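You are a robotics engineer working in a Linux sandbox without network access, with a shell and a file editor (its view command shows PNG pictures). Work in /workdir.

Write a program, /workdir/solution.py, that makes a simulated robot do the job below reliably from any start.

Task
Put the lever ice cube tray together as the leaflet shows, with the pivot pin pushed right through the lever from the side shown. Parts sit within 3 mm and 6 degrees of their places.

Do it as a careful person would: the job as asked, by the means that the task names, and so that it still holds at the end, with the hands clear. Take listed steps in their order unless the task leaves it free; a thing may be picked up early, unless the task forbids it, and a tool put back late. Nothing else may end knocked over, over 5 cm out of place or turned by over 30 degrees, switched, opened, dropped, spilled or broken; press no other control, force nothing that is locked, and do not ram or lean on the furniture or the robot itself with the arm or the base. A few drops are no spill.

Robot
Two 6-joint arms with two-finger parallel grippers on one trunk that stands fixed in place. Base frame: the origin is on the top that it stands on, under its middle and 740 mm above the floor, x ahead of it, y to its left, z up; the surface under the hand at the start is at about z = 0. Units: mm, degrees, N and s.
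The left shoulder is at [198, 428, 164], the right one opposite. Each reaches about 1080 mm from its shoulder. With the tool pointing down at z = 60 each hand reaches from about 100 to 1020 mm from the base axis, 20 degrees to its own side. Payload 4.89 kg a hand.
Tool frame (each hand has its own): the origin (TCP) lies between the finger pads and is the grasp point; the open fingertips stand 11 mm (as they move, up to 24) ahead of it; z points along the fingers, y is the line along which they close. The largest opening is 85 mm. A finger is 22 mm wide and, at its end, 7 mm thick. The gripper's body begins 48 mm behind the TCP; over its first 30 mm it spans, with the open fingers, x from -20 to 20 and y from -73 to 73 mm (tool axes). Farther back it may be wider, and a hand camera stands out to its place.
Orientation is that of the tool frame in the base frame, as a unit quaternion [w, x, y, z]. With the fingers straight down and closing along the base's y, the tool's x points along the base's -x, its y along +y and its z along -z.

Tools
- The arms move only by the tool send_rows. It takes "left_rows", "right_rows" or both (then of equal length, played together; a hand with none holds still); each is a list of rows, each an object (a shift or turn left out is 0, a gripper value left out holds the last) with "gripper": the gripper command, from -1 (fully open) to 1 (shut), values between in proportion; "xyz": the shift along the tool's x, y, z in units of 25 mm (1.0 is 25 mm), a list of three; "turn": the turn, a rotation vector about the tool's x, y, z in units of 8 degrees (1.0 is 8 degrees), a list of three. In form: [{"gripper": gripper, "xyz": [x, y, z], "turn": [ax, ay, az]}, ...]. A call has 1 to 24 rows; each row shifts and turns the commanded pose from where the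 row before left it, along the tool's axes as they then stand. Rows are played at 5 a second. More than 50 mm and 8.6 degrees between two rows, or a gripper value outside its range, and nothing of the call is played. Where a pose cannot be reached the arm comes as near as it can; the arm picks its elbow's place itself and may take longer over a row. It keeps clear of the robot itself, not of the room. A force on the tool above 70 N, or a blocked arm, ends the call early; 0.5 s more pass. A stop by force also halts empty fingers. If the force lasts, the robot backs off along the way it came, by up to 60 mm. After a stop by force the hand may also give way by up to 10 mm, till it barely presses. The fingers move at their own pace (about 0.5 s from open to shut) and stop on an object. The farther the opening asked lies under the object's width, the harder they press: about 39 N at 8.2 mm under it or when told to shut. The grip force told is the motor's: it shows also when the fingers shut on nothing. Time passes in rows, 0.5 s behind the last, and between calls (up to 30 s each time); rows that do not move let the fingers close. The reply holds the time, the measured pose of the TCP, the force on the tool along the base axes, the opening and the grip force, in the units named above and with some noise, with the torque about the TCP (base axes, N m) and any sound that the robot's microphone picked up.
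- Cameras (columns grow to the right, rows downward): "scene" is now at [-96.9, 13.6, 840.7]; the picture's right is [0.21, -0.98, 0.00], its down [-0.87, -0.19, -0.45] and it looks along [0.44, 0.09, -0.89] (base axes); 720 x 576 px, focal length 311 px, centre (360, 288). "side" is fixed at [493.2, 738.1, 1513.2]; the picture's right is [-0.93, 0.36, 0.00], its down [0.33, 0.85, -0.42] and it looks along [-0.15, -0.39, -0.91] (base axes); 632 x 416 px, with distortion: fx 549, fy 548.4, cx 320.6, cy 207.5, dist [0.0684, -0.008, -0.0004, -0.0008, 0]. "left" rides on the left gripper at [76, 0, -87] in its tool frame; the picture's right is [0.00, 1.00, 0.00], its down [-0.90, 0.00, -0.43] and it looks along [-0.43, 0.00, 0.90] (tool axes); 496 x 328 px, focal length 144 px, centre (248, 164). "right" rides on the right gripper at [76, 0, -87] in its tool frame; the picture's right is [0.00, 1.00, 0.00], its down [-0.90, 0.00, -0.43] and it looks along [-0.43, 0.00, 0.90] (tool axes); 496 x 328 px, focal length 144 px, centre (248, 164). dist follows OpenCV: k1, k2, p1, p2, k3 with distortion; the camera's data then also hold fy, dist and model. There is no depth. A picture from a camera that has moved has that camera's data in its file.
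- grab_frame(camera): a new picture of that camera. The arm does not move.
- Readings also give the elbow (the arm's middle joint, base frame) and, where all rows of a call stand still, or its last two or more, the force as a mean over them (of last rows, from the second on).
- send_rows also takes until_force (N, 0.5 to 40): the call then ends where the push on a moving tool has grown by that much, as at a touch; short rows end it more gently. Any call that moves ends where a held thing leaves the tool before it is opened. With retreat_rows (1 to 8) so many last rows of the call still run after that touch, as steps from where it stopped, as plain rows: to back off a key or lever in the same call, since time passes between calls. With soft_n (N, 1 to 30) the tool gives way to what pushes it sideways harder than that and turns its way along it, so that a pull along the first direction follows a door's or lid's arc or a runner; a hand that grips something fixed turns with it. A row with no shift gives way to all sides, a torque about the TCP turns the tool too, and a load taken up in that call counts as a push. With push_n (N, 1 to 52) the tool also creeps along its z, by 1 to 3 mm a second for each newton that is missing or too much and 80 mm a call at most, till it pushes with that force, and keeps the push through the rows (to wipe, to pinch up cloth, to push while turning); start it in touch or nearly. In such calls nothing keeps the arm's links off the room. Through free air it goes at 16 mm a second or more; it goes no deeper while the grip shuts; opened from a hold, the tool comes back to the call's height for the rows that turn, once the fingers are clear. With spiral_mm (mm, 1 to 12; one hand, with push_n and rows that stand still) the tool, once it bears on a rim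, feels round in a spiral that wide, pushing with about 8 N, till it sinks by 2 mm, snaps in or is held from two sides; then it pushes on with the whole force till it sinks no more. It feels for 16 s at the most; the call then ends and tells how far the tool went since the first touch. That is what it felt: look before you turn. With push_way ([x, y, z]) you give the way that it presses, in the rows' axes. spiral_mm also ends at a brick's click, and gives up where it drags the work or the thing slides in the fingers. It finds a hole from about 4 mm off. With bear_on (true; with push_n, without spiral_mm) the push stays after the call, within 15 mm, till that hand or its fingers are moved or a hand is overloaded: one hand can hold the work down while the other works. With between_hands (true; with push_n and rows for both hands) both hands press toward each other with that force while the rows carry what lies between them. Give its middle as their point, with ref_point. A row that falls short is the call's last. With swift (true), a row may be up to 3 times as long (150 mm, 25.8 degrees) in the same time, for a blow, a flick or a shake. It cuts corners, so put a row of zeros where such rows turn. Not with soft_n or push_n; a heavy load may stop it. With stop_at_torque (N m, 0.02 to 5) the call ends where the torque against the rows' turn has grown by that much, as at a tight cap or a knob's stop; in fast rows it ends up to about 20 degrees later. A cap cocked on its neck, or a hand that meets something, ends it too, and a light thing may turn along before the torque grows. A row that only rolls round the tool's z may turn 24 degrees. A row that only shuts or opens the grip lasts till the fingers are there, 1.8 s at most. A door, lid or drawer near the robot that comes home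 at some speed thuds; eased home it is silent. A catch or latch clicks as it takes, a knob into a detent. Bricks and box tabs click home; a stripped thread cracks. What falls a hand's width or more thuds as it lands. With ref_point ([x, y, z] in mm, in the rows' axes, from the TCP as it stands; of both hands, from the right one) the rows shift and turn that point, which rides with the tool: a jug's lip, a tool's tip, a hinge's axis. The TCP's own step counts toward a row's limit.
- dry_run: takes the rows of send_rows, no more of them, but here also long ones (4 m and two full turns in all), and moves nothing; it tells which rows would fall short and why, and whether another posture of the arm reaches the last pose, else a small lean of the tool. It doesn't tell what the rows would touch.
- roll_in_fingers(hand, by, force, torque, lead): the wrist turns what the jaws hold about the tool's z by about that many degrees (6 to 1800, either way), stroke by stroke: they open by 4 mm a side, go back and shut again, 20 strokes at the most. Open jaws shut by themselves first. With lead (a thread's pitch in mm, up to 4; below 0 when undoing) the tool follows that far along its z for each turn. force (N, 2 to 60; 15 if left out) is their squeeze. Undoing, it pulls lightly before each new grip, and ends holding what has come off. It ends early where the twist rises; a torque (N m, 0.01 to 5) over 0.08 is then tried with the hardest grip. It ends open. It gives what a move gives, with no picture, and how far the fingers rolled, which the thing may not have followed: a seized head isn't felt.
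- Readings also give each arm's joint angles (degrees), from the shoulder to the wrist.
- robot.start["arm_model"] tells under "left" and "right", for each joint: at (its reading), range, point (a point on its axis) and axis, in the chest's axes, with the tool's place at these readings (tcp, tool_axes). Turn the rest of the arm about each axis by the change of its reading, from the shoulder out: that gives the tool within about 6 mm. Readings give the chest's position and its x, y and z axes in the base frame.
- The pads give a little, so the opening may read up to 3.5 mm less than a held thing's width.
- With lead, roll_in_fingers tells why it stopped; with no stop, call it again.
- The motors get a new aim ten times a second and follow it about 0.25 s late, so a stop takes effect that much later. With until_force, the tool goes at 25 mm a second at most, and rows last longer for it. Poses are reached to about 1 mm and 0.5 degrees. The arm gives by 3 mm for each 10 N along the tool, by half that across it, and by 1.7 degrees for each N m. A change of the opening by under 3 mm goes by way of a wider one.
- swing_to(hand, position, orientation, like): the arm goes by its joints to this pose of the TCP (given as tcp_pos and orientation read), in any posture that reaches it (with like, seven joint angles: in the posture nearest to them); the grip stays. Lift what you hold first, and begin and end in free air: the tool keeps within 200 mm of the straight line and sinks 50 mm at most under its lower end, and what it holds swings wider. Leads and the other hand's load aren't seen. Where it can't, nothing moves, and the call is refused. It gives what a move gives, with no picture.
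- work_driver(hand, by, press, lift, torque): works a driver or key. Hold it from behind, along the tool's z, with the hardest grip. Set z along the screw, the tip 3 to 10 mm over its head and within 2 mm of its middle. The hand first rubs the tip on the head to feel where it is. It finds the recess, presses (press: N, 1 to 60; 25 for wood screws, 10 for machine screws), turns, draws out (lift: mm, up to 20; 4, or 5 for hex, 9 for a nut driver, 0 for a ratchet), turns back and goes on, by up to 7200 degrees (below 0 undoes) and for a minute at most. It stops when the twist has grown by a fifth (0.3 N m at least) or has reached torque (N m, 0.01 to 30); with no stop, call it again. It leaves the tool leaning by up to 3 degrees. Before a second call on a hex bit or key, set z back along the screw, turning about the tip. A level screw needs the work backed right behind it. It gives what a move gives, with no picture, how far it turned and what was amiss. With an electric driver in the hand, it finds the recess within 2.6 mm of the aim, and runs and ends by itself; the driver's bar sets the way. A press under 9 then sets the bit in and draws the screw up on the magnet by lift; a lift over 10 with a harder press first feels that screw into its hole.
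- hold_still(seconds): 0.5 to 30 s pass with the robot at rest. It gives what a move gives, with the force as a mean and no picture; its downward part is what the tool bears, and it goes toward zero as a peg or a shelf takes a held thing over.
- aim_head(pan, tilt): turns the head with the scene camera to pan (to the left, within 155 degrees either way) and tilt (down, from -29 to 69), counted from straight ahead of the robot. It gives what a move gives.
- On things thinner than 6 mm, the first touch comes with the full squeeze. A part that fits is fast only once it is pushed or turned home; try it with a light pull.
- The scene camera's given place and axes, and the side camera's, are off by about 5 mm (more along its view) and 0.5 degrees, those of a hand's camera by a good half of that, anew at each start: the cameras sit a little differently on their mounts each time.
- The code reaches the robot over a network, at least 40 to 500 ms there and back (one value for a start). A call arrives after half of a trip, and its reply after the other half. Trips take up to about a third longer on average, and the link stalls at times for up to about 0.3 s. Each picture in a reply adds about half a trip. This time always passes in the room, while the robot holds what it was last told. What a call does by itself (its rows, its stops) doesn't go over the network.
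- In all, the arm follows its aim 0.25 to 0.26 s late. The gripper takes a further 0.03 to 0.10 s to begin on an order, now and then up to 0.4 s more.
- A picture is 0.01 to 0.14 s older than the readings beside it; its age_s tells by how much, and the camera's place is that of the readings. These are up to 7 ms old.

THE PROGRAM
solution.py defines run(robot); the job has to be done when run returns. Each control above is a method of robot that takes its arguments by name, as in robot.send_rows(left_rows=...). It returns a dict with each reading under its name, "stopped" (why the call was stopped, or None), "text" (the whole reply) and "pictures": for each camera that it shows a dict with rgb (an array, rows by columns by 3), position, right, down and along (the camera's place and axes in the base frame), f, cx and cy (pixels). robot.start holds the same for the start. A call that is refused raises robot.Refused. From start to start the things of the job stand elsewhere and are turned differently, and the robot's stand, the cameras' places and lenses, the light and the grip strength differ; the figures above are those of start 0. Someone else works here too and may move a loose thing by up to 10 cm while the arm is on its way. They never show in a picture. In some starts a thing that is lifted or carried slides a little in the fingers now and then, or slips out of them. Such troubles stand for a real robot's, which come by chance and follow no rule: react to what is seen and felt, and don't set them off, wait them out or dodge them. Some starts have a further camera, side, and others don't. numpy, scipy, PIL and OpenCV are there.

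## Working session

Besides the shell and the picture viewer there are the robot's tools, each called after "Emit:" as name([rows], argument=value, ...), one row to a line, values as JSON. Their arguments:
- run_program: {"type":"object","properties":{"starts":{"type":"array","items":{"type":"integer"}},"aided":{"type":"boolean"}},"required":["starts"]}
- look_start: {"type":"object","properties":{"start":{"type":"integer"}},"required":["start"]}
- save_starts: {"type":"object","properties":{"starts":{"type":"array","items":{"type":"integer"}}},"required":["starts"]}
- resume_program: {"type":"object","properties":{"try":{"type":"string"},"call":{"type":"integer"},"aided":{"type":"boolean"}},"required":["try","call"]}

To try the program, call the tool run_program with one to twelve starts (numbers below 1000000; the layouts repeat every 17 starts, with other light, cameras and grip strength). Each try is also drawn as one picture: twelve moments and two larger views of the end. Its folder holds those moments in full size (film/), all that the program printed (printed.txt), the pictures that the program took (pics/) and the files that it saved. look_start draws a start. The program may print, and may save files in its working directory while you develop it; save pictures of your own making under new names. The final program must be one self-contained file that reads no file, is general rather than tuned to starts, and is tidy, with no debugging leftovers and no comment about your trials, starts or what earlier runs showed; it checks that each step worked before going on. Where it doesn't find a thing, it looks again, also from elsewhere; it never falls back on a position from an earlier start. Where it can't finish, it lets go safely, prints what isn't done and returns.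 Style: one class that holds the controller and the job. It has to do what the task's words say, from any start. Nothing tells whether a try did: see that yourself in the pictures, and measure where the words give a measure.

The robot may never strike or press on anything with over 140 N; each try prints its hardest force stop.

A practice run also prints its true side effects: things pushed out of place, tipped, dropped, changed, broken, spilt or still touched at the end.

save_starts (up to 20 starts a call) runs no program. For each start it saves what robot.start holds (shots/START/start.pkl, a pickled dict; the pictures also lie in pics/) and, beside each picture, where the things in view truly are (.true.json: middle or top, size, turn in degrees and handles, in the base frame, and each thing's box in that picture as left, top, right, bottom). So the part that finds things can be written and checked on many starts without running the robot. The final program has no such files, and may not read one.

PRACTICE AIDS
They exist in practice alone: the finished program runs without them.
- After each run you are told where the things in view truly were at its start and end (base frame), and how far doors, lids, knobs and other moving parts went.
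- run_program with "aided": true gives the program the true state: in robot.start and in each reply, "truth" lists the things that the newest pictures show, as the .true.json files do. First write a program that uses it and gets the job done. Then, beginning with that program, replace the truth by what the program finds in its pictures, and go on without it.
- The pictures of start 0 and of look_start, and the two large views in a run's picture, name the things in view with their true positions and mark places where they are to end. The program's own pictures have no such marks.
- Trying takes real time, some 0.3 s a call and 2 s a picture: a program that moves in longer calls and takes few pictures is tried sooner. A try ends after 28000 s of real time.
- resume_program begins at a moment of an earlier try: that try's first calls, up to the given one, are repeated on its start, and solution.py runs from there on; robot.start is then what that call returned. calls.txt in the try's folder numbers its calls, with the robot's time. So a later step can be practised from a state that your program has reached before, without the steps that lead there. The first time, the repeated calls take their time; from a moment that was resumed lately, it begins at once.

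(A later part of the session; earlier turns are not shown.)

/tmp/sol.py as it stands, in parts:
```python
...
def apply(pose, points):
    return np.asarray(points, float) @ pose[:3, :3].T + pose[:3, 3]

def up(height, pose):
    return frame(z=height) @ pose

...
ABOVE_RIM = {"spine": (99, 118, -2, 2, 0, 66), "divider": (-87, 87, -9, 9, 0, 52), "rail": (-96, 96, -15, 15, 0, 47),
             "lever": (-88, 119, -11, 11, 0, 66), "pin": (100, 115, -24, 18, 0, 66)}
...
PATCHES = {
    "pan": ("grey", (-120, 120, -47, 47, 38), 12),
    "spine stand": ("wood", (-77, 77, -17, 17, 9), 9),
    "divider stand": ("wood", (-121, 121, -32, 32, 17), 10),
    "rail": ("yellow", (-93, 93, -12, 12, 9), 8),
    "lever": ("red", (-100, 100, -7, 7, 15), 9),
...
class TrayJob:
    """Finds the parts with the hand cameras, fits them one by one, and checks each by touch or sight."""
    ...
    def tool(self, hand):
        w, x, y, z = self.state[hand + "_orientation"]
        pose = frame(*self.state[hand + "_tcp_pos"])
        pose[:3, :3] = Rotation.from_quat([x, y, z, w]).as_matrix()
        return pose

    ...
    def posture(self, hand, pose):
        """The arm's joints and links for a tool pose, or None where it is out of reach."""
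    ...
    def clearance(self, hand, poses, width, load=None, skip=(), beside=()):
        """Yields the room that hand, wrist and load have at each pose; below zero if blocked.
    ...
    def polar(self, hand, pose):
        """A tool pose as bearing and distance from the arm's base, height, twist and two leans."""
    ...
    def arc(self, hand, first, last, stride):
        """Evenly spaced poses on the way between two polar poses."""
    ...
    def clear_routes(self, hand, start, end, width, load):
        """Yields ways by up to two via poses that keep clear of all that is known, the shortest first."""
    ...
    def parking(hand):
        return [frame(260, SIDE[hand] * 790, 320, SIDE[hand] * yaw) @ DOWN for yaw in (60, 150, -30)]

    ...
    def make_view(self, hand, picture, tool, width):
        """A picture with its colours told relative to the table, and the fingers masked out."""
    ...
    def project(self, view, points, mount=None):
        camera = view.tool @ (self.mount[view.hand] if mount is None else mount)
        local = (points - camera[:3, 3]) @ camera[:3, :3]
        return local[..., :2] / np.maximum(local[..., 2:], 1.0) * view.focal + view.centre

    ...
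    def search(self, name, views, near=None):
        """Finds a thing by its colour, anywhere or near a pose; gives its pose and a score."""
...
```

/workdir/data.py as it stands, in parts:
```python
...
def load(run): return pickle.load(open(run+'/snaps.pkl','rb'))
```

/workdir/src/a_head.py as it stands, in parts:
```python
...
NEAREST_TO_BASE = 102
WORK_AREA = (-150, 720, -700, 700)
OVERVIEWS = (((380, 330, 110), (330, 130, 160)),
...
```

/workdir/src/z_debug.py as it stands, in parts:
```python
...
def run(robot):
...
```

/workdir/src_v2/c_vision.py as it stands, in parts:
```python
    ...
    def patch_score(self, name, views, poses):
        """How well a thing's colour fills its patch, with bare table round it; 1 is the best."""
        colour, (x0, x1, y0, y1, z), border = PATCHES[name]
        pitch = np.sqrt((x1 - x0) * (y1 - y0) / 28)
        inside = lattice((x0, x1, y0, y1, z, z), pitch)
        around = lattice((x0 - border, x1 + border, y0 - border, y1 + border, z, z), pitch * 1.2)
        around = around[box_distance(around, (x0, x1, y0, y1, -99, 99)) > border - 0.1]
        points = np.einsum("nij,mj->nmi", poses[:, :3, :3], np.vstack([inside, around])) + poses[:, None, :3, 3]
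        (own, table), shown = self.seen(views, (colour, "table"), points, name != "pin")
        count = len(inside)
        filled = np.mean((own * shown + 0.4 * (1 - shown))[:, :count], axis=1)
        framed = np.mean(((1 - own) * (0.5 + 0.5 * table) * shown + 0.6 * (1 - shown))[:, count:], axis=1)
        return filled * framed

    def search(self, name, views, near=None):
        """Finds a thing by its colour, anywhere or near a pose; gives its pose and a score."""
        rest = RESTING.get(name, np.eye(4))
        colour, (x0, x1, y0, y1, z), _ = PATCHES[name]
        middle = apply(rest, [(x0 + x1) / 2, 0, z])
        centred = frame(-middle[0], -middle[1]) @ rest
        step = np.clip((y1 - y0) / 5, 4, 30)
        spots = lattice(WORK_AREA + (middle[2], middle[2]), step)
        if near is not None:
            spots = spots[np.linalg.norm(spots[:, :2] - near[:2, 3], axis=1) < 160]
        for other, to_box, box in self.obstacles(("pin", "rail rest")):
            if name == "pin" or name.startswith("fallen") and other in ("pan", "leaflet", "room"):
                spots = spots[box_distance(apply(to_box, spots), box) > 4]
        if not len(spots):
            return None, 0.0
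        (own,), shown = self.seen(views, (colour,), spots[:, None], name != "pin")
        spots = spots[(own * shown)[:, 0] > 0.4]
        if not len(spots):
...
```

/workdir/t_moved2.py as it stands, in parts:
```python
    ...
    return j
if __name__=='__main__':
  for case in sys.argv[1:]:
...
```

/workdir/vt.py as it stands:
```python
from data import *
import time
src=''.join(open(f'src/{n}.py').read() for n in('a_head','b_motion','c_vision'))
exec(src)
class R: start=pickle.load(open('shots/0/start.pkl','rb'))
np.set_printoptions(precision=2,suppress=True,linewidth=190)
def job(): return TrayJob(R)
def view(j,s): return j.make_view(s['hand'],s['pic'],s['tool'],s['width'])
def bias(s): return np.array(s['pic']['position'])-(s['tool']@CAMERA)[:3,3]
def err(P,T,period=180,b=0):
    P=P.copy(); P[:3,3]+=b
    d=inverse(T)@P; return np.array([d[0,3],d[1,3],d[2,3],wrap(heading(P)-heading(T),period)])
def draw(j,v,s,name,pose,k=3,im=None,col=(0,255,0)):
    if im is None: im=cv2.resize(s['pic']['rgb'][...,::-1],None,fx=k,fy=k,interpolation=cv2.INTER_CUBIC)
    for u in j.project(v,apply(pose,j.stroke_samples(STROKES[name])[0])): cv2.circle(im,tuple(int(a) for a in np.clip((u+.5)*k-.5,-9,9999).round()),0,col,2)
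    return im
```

View /workdir/v/a.png

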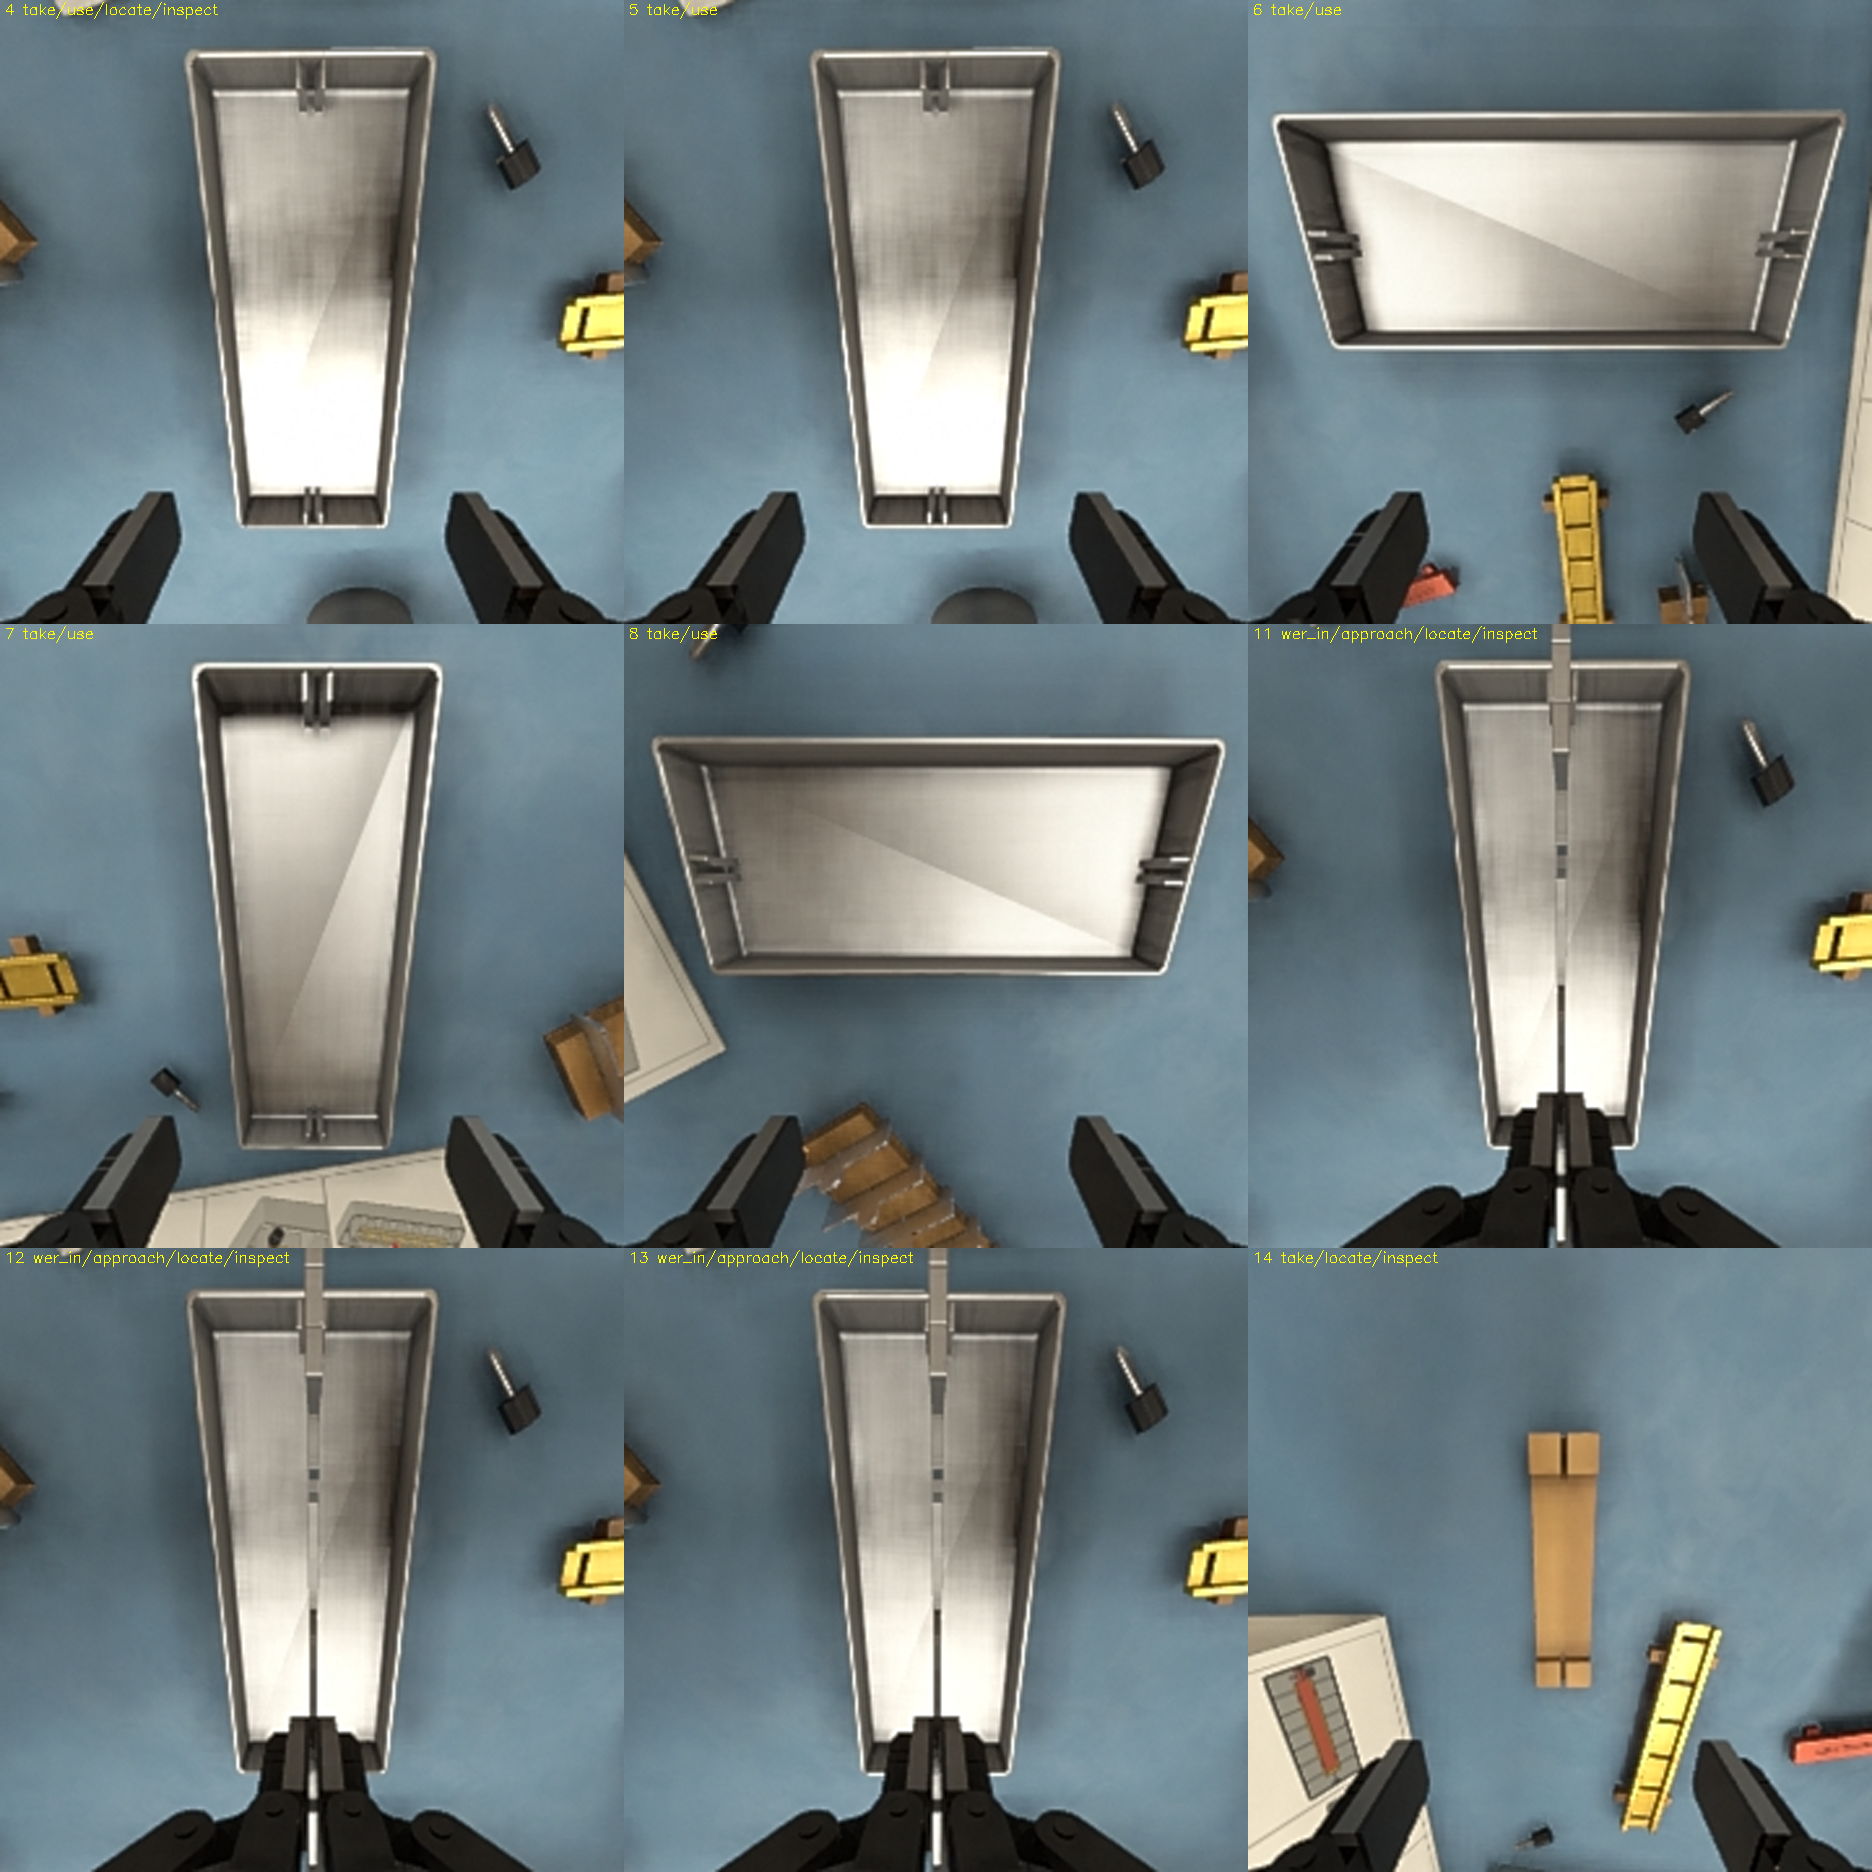

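```bash
cd /workdir; cat > t_119.py <<'E'
import pickle,sys,numpy as np
from types import SimpleNamespace
exec(''.join(open(f'src/{n}.py').read() for n in('a_head','b_motion','c_vision','d_job')))
np.set_printoptions(precision=1,suppress=True,linewidth=200)
st=pickle.load(open('shots/0/start.pkl','rb'))
job=TrayJob(SimpleNamespace(start=st))
S=pickle.load(open('runs/030_start119/snaps.pkl','rb')); L=pickle.load(open('runs/030_start119/log.pkl','rb'))
job.known=dict(S[-1]['known']); job.known['spine']=S[10]['known']['spine']; job.state.update(L[97]['reply'])
job.contents['pan'].add(ABOVE_RIM['spine'])
T=job.tool('left'); print(T, job.posture('left',T).roll, job.posture('left',T).room)
print([round(c,1) for c in job.clearance('left',[up(z,T) for z in range(0,260,20)],10.7)])
for spot in job.parking('left'):
    print(list(job.clearance('left',[spot],10.7)), len(list(islice(job.clear_routes('left',T,spot,10.7,None),4))),[len(list(islice(job.clear_routes('left',up(z,T),spot,10.7,None),4))) for z in (40,100)])
    P=job.arc('left',job.polar('left',T),job.polar('left',spot),40)
    print([round(c) if c>-999 else None for c in job.clearance('left',P,10.7)])
print({k:v[:3,3] for k,v in job.known.items()})
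E
python3 t_119.py; sed -n '/TESTDOUBT lever/,$p' runs/030_start115/log.txt | grep -v "go FAIL" | head -40 | cut -c1-150;  sed -n '/TESTDOUBT rail/,$p' runs/030_start121/log.txt | grep -v "go FAIL" | head -12 | cut -c1-150; sed -n '/TESTDOUBT rail/,$p' runs/030_start122/log.txt | grep -v "go FAIL" | head -12 | cut -c1-150
```

```text
[[  -0.5   -0.9    0.   500. ]
 [  -0.9    0.5    0.  -213.7]
 [  -0.    -0.    -1.   105.9]
 [   0.     0.     0.     1. ]] 108.23307786526308 119.59991270364787
[np.float64(14.7), np.float64(34.5), np.float64(54.5), np.float64(74.5), np.float64(93.9), np.float64(86.2), np.float64(78.1), np.float64(69.5), np.float64(60.5), np.float64(51.0), np.float64(41.2), np.float64(30.9), np.float64(20.3)]
[np.float64(297.3763840256917)] 0 [1, 4]
[20, 25, 31, 25, -9, -15, -40, -56, -59, -59, -59, -58, -59, -55, -53, -59, -60, -58, -42, -21, -1, 22, 41, 65, 81, 97, 115, 133, 152, 172, 193, 214, 236, 258, 276, 282, 290, 299, 304, 300, 297]
[np.float64(208.37008738875784)] 0 [0, 1]
[20, 25, 31, 24, -7, -13, -35, -52, -57, -58, -59, -60, -59, -56, -52, -58, -59, -58, -40, -19, 5, 26, 31, 42, 64, 90, 115, 131, 148, 165, 183, 189, 191, 193, 195, 198, 200, 202, 204, 206, 208]
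[np.float64(127.62991261124213)] 0 [4, 4]
[20, 25, 31, 27, -5, -19, -42, -60, -60, -59, -57, -57, -57, -54, -51, -56, -56, -55, -46, -31, -13, 5, 29, 47, 62, 79, 97, 116, 135, 154, 174, 195, 215, 204, 193, 182, 171, 161, 150, 139, 128]
{'leaflet': array([503.7, 230.1,   0. ]), 'pan': array([279.4, 108.9,   0. ]), 'spine stand': array([ 503.8, -207.1,    0. ]), 'spine': array([ 502.5, -206.4,    5.3]), 'divider stand': array([361.8, 446.9,   0. ]), 'rail': array([ 283.2, -216.3,   12. ]), 'lever': array([ 145.8, -195. ,    0. ]), 'pin': array([442.1, -21.9,   0. ]), 'rail rest': array([ 283.2, -216.3,    0. ])}
 469   TESTDOUBT lever lost
 469  seated lever False
 474    search lever 0.00 
 474   locate lever False
 506    search lever 0.39 err [-617.3 -272.8  -47. ] 120.0 tilt 0
 550    search lever 0.39 err [-657.5 -203.2  -47. ] 120.0 tilt 0
 579    search lever 0.39 err [-674.2 -174.3  -47. ] 119.7 tilt 0
 579   seek ['lever']
 591    align lever 0.44 err [-657.4 -229.4  -47. ] -60.2 tilt 0 #46
 593    search lever 0.41 err [-639.8 -271.9  -47. ] 119.7 tilt 0
 593    align lever 0.43 err [-636.5 -268.5  -47. ] -60.6 tilt 0 #47
 596    align lever 0.46 err [-618.2 -300.2  -47. ] -60.4 tilt 0 #48
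 596   locate lever False
 619    search lever 0.41 err [-611.1 -283.5  -47. ] -60.6 tilt 0
 663    search lever 0.39 err [-675.7 -171.7  -47. ] 120.0 tilt 0
 692    search lever 0.39 err [-675.7 -171.7  -47. ] 120.0 tilt 0
 692   seek ['lever']
 704    align lever 0.52 err [-659.3 -225.6  -47. ] -60.3 tilt 0 #59
 706    align lever 0.37 err [-638.1 -265.3  -47. ] 119.6 tilt 0 #60
 706   locate lever False
 730    search lever 0.42 err [-609.9 -284.6  -47. ] -61.2 tilt 0
 730   seek ['lever']
 741    align lever 0.43 err [-605.7 -318.9  -47. ] -60.4 tilt 0 #65
 743    align lever 0.41 err [-594.2 -341.4  -47. ] -60.2 tilt 0 #66
 745    align lever 0.39 err [-579.4 -367.1  -47. ] -60.4 tilt 0 #67
 745   locate lever False
 769    search lever 0.39 err [-626.6 -255.7  -47. ] -60.9 tilt 0
 813    search lever 0.39 err [-674.2 -174.3  -47. ] 120.0 tilt 0
 841    search lever 0.39 err [-674.2 -174.3  -47. ] 120.0 tilt 0
 841   seek ['lever']
 851    align lever 0.52 err [-659.6 -225.   -47. ] -60.1 tilt 0 #78
 854    align lever 0.31 err [-638.5 -265.   -47. ] 118.2 tilt 0 #79
 854   locate lever False
 877    search lever 0.41 err [-617.7 -274.2  -47. ] -62.2 tilt 0
 921    search lever 0.39 err [-676.4 -171.5  -47. ] 119.7 tilt 0
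 951    search lever 0.39 err [-676.4 -171.5  -47. ] 119.7 tilt 0
 951   seek ['lever']
 962    search lever 0.42 err [-658.6 -229.2  -47. ] 120.3 tilt 0
 962    align lever 0.52 err [-661.1 -223.2  -47. ] -60.2 tilt 0 #90
 965    align lever 0.33 err [-639.7 -262.7  -47. ] 119.0 tilt 0 #91
 422   TESTDOUBT rail lost
 422  seated rail False
 426    search rail 0.31 err [ 179.2 -373.   -24. ] 81.6 tilt 0
 426    align rail 0.31 err [ 176.3 -377.6  -36. ] 82.8 tilt 0 #32
 426   locate rail False
 455    search rail 0.26 err [104.7 376.1 -24. ] 76.1 tilt 0
 497    search rail 0.25 err [-60.7  -2.5 -24. ] 6.4 tilt 0
 524    search rail 0.23 err [ 38.1   5.9 -24. ] 1.8 tilt 0
 524   seek ['rail']
Not done: link rail, lever, pivot pin (the rail is nowhere to be seen).
 531  END [('spine', [-1.0, 0.1, 16.0], 0, 0), ('rail', [0.0, 0.0, 23.0], 0, 0), ('lever', [-133.7, -184.6, -9.0], 25, 0), ('pin', [220.2, -38.0, -12.
 531  cpu 38.481835485
 415   TESTDOUBT rail lost
 415  seated rail False
 419    search rail 0.00 
 419   locate rail False
 448    search rail 0.26 err [ 44.3   6.5 -24. ] 0.1 tilt 0
 492    search rail 0.26 err [ 44.7   5.2 -24. ] 0.6 tilt 0
 520    search rail 0.25 err [ 44.    4.7 -24. ] 0.7 tilt 0
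 520   seek ['rail']
 531   touch_down -0.9
 531  seated rail True
 538    align lever 0.57 err [0.7 0.2 0. ] 0.1 tilt 0 #43
 560   pick right lever True grip [81.4  0.  27.4] x [-0.9  0.   0.5] w 22.0
```

```bash
cd /workdir; cat drops.py | head -30; grep -n "left the tool" runs/0{1[0-9],2[0-9],30}_*/log.txt | sed 's/stopped in.*//' | awk '{print $NF}' | sort | uniq -c; grep -h "pick .* False" runs/0{19,22,23,28,30}_*/log.txt | awk '{print $4}' | sort | uniq -c; grep -h "pick .* True" runs/0{19,22,23,28,30}_*/log.txt | awk '{print $4}' | sort | uniq -c;  grep "left the tool" runs/0{19,22,23,28,30}_*/log.txt | cut -c1-120
```

```text
import pickle,glob,sys,numpy as np
for run in sorted(glob.glob('/workdir/runs/'+sys.argv[1]+'_*')):
    try: L=pickle.load(open(run+'/log.pkl','rb'))
    except Exception: continue
    prev=None;shut={}
    for c in L:
        r=c['reply'] if isinstance(c,dict) else None
        if not r or 't' not in r: continue
        for h in ('left','right'):
            rows=c['args'].get(h+'_rows') or []
            g=[x['gripper'] for x in rows if 'gripper' in x]
            if g: shut[h]=(r['t'],np.array(r[h+'_tcp_pos'])) if g[-1]>0.99 and r[h+'_width']>1.5 else None
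            elif shut.get(h) and prev and r[h+'_width']<prev[h+'_width']-1.4:
                print(run[-11:],c.get('tag'),h,'w',prev[h+'_width'],r[h+'_width'],'dt',round(prev['t']-shut[h][0],1),round(r['t']-shut[h][0],1),'moved',np.round(np.array(r[h+'_tcp_pos'])-shut[h][1]),(r['stopped'] or '')[:60]); shut[h]=None
        prev=r
      1 44.]
      1 46.]
      1 52.]
      2 lower_in
      1 lower_in/approach/go
      5 lower_in/approach/locate/inspect/go
      1 lower_in/settle
     14 take/pick
     20 divider
      8 lever
      1 pin
      2 rail
      3 spine
    281 divider
     73 lever
     41 pin
     56 rail
     51 spine
runs/019_start36/log.txt: 214    STOP take/pick stopped in row 8 (left hand): the held thing left the tool; the commande
runs/019_start36/log.txt: 489    STOP take/pick stopped in row 5 (right hand): the held thing left the tool; the command
runs/019_start37/log.txt: 182    STOP take/pick stopped in row 8 (left hand): the held thing left the tool; the commande
runs/019_start43/log.txt:  80    STOP take/pick stopped in row 6 (right hand): the held thing left the tool; the command
runs/019_start44/log.txt: 317    STOP take/pick stopped in row 8 (left hand): the held thing left the tool; the commande
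runs/019_start45/log.txt: 173    STOP take/pick stopped in row 8 (left hand): the held thing left the tool; the commande
runs/022_start43/log.txt: 161       STOP lower_in/approach/locate/inspect/go stopped in row 8 (left hand): the held thin
runs/022_start43/log.txt: 176    STOP take/pick stopped in row 8 (left hand): the held thing left the tool; the commande
runs/022_start43/log.txt: 540       STOP lower_in/approach/locate/inspect/go stopped in row 9 (right hand): the held thi
runs/022_start48/log.txt: 222    STOP take/pick stopped in row 8 (left hand): the held thing left the tool; the commande
runs/022_start51/log.txt: 267    STOP take/pick stopped in row 8 (left hand): the held thing left the tool; the commande
runs/022_start51/log.txt: 469       STOP lower_in/approach/locate/inspect/go stopped in row 11 (right hand): the held th
runs/022_start52/log.txt: 200    STOP take/pick stopped in row 8 (left hand): the held thing left the tool; the commande
runs/023_start62/log.txt: 242    STOP take/pick stopped in row 8 (left hand): the held thing left the tool; the commande
runs/028_start109/log.txt: 384       STOP lower_in/approach/locate/inspect/go stopped in row 9 (right hand): the held th
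runs/030_start125/log.txt: 104       STOP lower_in/approach/locate/inspect/go stopped in row 4 (right hand): the held th
```

```bash
cd /workdir; python3 - <<'E'
import glob,re,collections,numpy as np
D=collections.defaultdict(list)
for f in glob.glob('runs/0[123][0-9]_*/log.txt'):
    if f[5:8]<'019': continue
    for l in open(f):
        m=re.match(r'\s*(\d+)\s+search (.*?) (\d\.\d\d)',l)
        if m and int(m[1])<60: D[m[2]].append(float(m[3]))
        if 'seek' in l: break
for k,v in D.items(): print(k,len(v),np.sort(v)[:6],np.median(v))
E
cat t_search.py | head -30
```

```text
leaflet 49 [0.49 0.5  0.51 0.53 0.53 0.53] 0.59
pan 49 [0.71 0.72 0.73 0.74 0.76 0.76] 0.86
spine stand 49 [0.63 0.65 0.67 0.67 0.69 0.71] 0.79
divider stand 49 [0.53 0.55 0.55 0.57 0.57 0.57] 0.62
rail 49 [0.39 0.47 0.48 0.48 0.49 0.5 ] 0.55
lever 49 [0.4  0.43 0.46 0.48 0.49 0.5 ] 0.6
pin 49 [0.5  0.55 0.56 0.57 0.57 0.58] 0.66
from vt import *
REST={'pan':frame(),'spine stand':frame(),'divider stand':frame(),'rail':frame(z=12),'lever':frame(),'pin':frame(),'leaflet':frame(pitch=65)}
for run in RUNS[6:]+RUNS[:6]:
    S=load(run); j=job(); O=[s for s in S if s['tag']=='over']
    V=[view(j,s) for s in O]; T={}
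    for s in S[:10]: T.update(truths(s))
    t=time.time(); out=[]
    for n in REST:
        P,sc=j.search(n,V,REST[n])
        if n not in T or P is None: out.append(f'{n[:5]} {sc:.2f} ?'); continue
        if n=='pin': e=[*(apply(P,[-8,0,0])-apply(T[n][0],[-8,0,0])),0]
        else: e=err(P,T[n][0],360 if n=='leaflet' else 180)
        out.append(f'{n[:5]} {sc:.2f} {e[0]:4.0f}{e[1]:4.0f}{e[3]:3.0f}')
    print(run[13:],' |'.join(out),f'{time.time()-t:.1f}s')
```

```bash
cd /workdir; cat > t_false.py <<'E'
import pickle,glob,sys,time,numpy as np
from types import SimpleNamespace
from multiprocessing import Pool
src=''.join(open(f'src/{n}.py').read() for n in('a_head','b_motion','c_vision','d_job'))
src=src.replace("        if near is not None:\n","        if AVOID is not None: spots=spots[np.linalg.norm(spots[:,:2]-AVOID,axis=1)>170]\n        if near is not None:\n")
old="""        framed = np.mean(((1 - own) * (0.5 + 0.5 * table) * shown + 0.6 * (1 - shown))[:, count:], axis=1)
        return filled * framed
"""
new="""        clear = ((1 - own) * (0.5 + 0.5 * table) * shown + 0.6 * (1 - shown))[:, count:]
        if not NEW: return filled*clear.mean(1)
        return filled * np.sqrt(clear[:, around[:, 1] > 0].mean(1) * clear[:, around[:, 1] < 0].mean(1))
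"""
assert old in src
exec(src.replace(old,new))
st=pickle.load(open('shots/0/start.pkl','rb'))
NAMES=['pan','spine stand','divider stand','rail','lever','leaflet']
def one(run):
    global AVOID,NEW
    cv2.setNumThreads(1)
    job=TrayJob(SimpleNamespace(start=st))
    S=pickle.load(open(run+'/snaps.pkl','rb'))
    V=[job.make_view(x['hand'],x['pic'],x['tool'],x['width']) for x in S[:4]]
    out=[]
    for n in NAMES:
        row=[]
        for NEW in (0,1):
            AVOID=None; P,s=job.search(n,V)
            AVOID=apply(P,[sum(PATCHES[n][1][:2])/2,0,0])[:2]; Q,f=job.search(n,V)
            row+=[s,f,*AVOID]
        out.append(row)
    return out
if __name__=='__main__':
    runs=[r for r in sorted(glob.glob('runs/0[123][0-9]_*')) if r[5:8] in('019','022','023','030')]
    with Pool(4) as p: R=np.array(p.map(one,runs))
    np.set_printoptions(precision=2,suppress=True,linewidth=200)
    for i,n in enumerate(NAMES):
        r=R[:,i]
        print(n,'moved',np.sort(np.linalg.norm(r[:,2:4]-r[:,6:8],axis=1))[-2:])
        for k in (0,4): print('   true',np.sort(r[:,k])[:4],'false',np.sort(r[:,k+1])[-4:],'margin',np.sort(r[:,k]-r[:,k+1])[:4])
E
nproc; time timeout 560 python3 t_false.py
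```

```text
2
pan moved [ 2.99 22.32]
   true [0.71 0.72 0.73 0.74] false [0.52 0.52 0.53 0.53] margin [0.23 0.25 0.25 0.25]
   true [0.69 0.72 0.73 0.74] false [0.47 0.48 0.48 0.49] margin [0.26 0.26 0.29 0.29]
spine stand moved [1.69 5.24]
   true [0.63 0.65 0.67 0.67] false [0.43 0.43 0.43 0.45] margin [0.22 0.23 0.25 0.29]
   true [0.64 0.66 0.69 0.7 ] false [0.36 0.38 0.41 0.41] margin [0.23 0.32 0.33 0.35]
divider stand moved [1.55 2.17]
   true [0.53 0.55 0.55 0.57] false [0.44 0.45 0.45 0.46] margin [0.07 0.1  0.13 0.13]
   true [0.52 0.55 0.55 0.57] false [0.38 0.38 0.38 0.39] margin [0.15 0.17 0.18 0.2 ]
rail moved [4.52 5.4 ]
   true [0.39 0.47 0.48 0.48] false [0.12 0.13 0.13 0.13] margin [0.32 0.37 0.39 0.4 ]
   true [0.38 0.47 0.47 0.48] false [0.12 0.13 0.13 0.13] margin [0.31 0.33 0.39 0.39]
lever moved [10.2  20.26]
   true [0.4  0.43 0.46 0.48] false [0.44 0.45 0.46 0.46] margin [0.01 0.01 0.03 0.08]
   true [0.4  0.43 0.46 0.48] false [0.39 0.39 0.4  0.41] margin [0.07 0.08 0.1  0.12]
leaflet moved [ 60.63 136.87]
   true [0.49 0.5  0.51 0.53] false [0.51 0.52 0.53 0.53] margin [-0.01  0.02  0.05  0.07]
   true [0.48 0.49 0.5  0.5 ] false [0.52 0.52 0.54 0.64] margin [-0.14 -0.04 -0.02  0.01]
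real	2m31.411s
user	4m43.411s
sys	0m14.583s
```

```bash
cd /workdir; cat > t_false2.py <<'E'
import t_false as F
from t_false import *
def one(run):
    cv2.setNumThreads(1)
    job=TrayJob(SimpleNamespace(start=st))
    S=pickle.load(open(run+'/snaps.pkl','rb'))
    V=[job.make_view(x['hand'],x['pic'],x['tool'],x['width']) for x in S[:4]]
    F.NEW=1; F.AVOID=None; P,s=job.search('lever',V); F.AVOID=P[:2,3]; Q,f=job.search('lever',V)
    ims=[]
    for x,v in zip(S,V):
        im=x['pic']['rgb'][...,::-1].copy()
        for T,c in ((P,(0,255,0)),(Q,(255,0,255))):
            if T is not None: cv2.polylines(im,[np.clip(job.project(v,apply(T,[(-109,-16,15),(109,-16,15),(109,16,15),(-109,16,15)])),-999,999).astype(np.int32)],True,c,1)
        cv2.putText(im,f'{run[5:]} {s:.2f} {f:.2f}',(4,14),0,.5,(0,255,255)); ims.append(im)
    return s-f,np.hstack(ims)
if __name__=='__main__':
    runs=[r for r in sorted(glob.glob('runs/0[123][0-9]_*')) if r[5:8] in('019','022','023','030')]
    with Pool(2) as p: R=sorted(p.map(one,runs),key=lambda r:r[0])
    cv2.imwrite('v/a.png',np.vstack([r[1] for r in R[:4]]))
E
timeout 560 python3 t_false2.py
```

```text
(no output)
```

View /workdir/v/a.png

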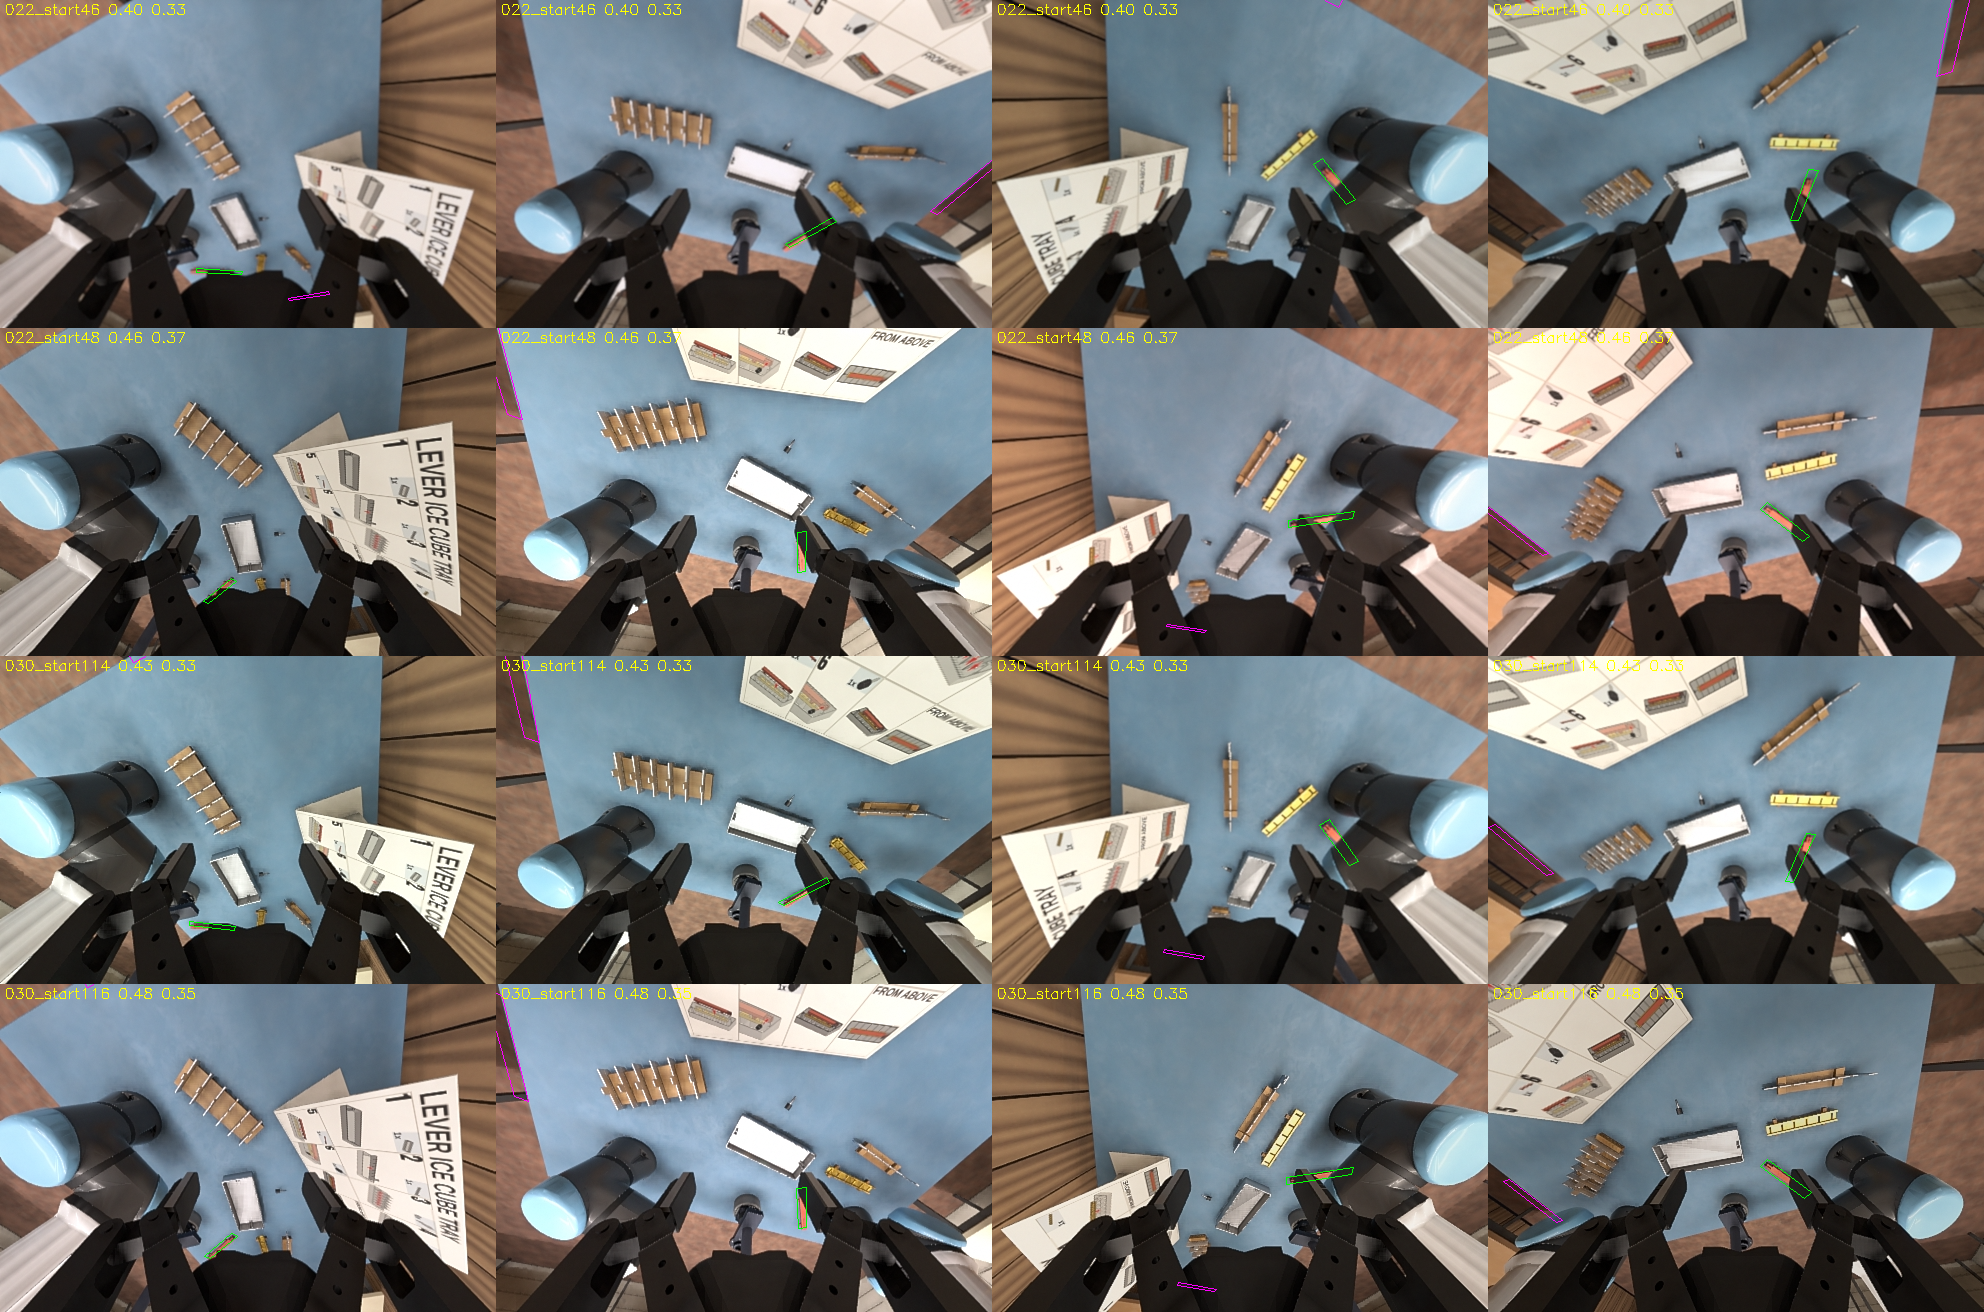

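```bash
cd /workdir; sed -i 's/WORK_AREA = (-150, 720, -700, 700)/WORK_AREA = (-150, 720, -610, 610)/' src/a_head.py; sed -i "s/^NAMES=.*/NAMES=['divider stand','lever','leaflet']/; s/Pool(4)/Pool(2)/" t_false.py; time timeout 560 python3 t_false.py
```

```text
divider stand moved [19.67 20.06]
   true [0.52 0.55 0.55 0.57] false [0.44 0.45 0.45 0.46] margin [0.06 0.1  0.13 0.13]
   true [0.53 0.55 0.55 0.57] false [0.38 0.38 0.38 0.39] margin [0.14 0.17 0.19 0.19]
lever moved [6.12 7.12]
   true [0.4  0.43 0.46 0.48] false [0.4  0.41 0.42 0.43] margin [0.1  0.13 0.15 0.15]
   true [0.4  0.43 0.46 0.48] false [0.37 0.38 0.39 0.39] margin [0.08 0.13 0.16 0.18]
leaflet moved [ 60.59 136.82]
   true [0.49 0.5  0.51 0.53] false [0.52 0.52 0.53 0.53] margin [-0.01  0.03  0.05  0.07]
   true [0.48 0.49 0.5  0.5 ] false [0.52 0.52 0.54 0.64] margin [-0.14 -0.04 -0.02  0.01]
real	1m12.842s
user	2m15.367s
sys	0m6.669s
```

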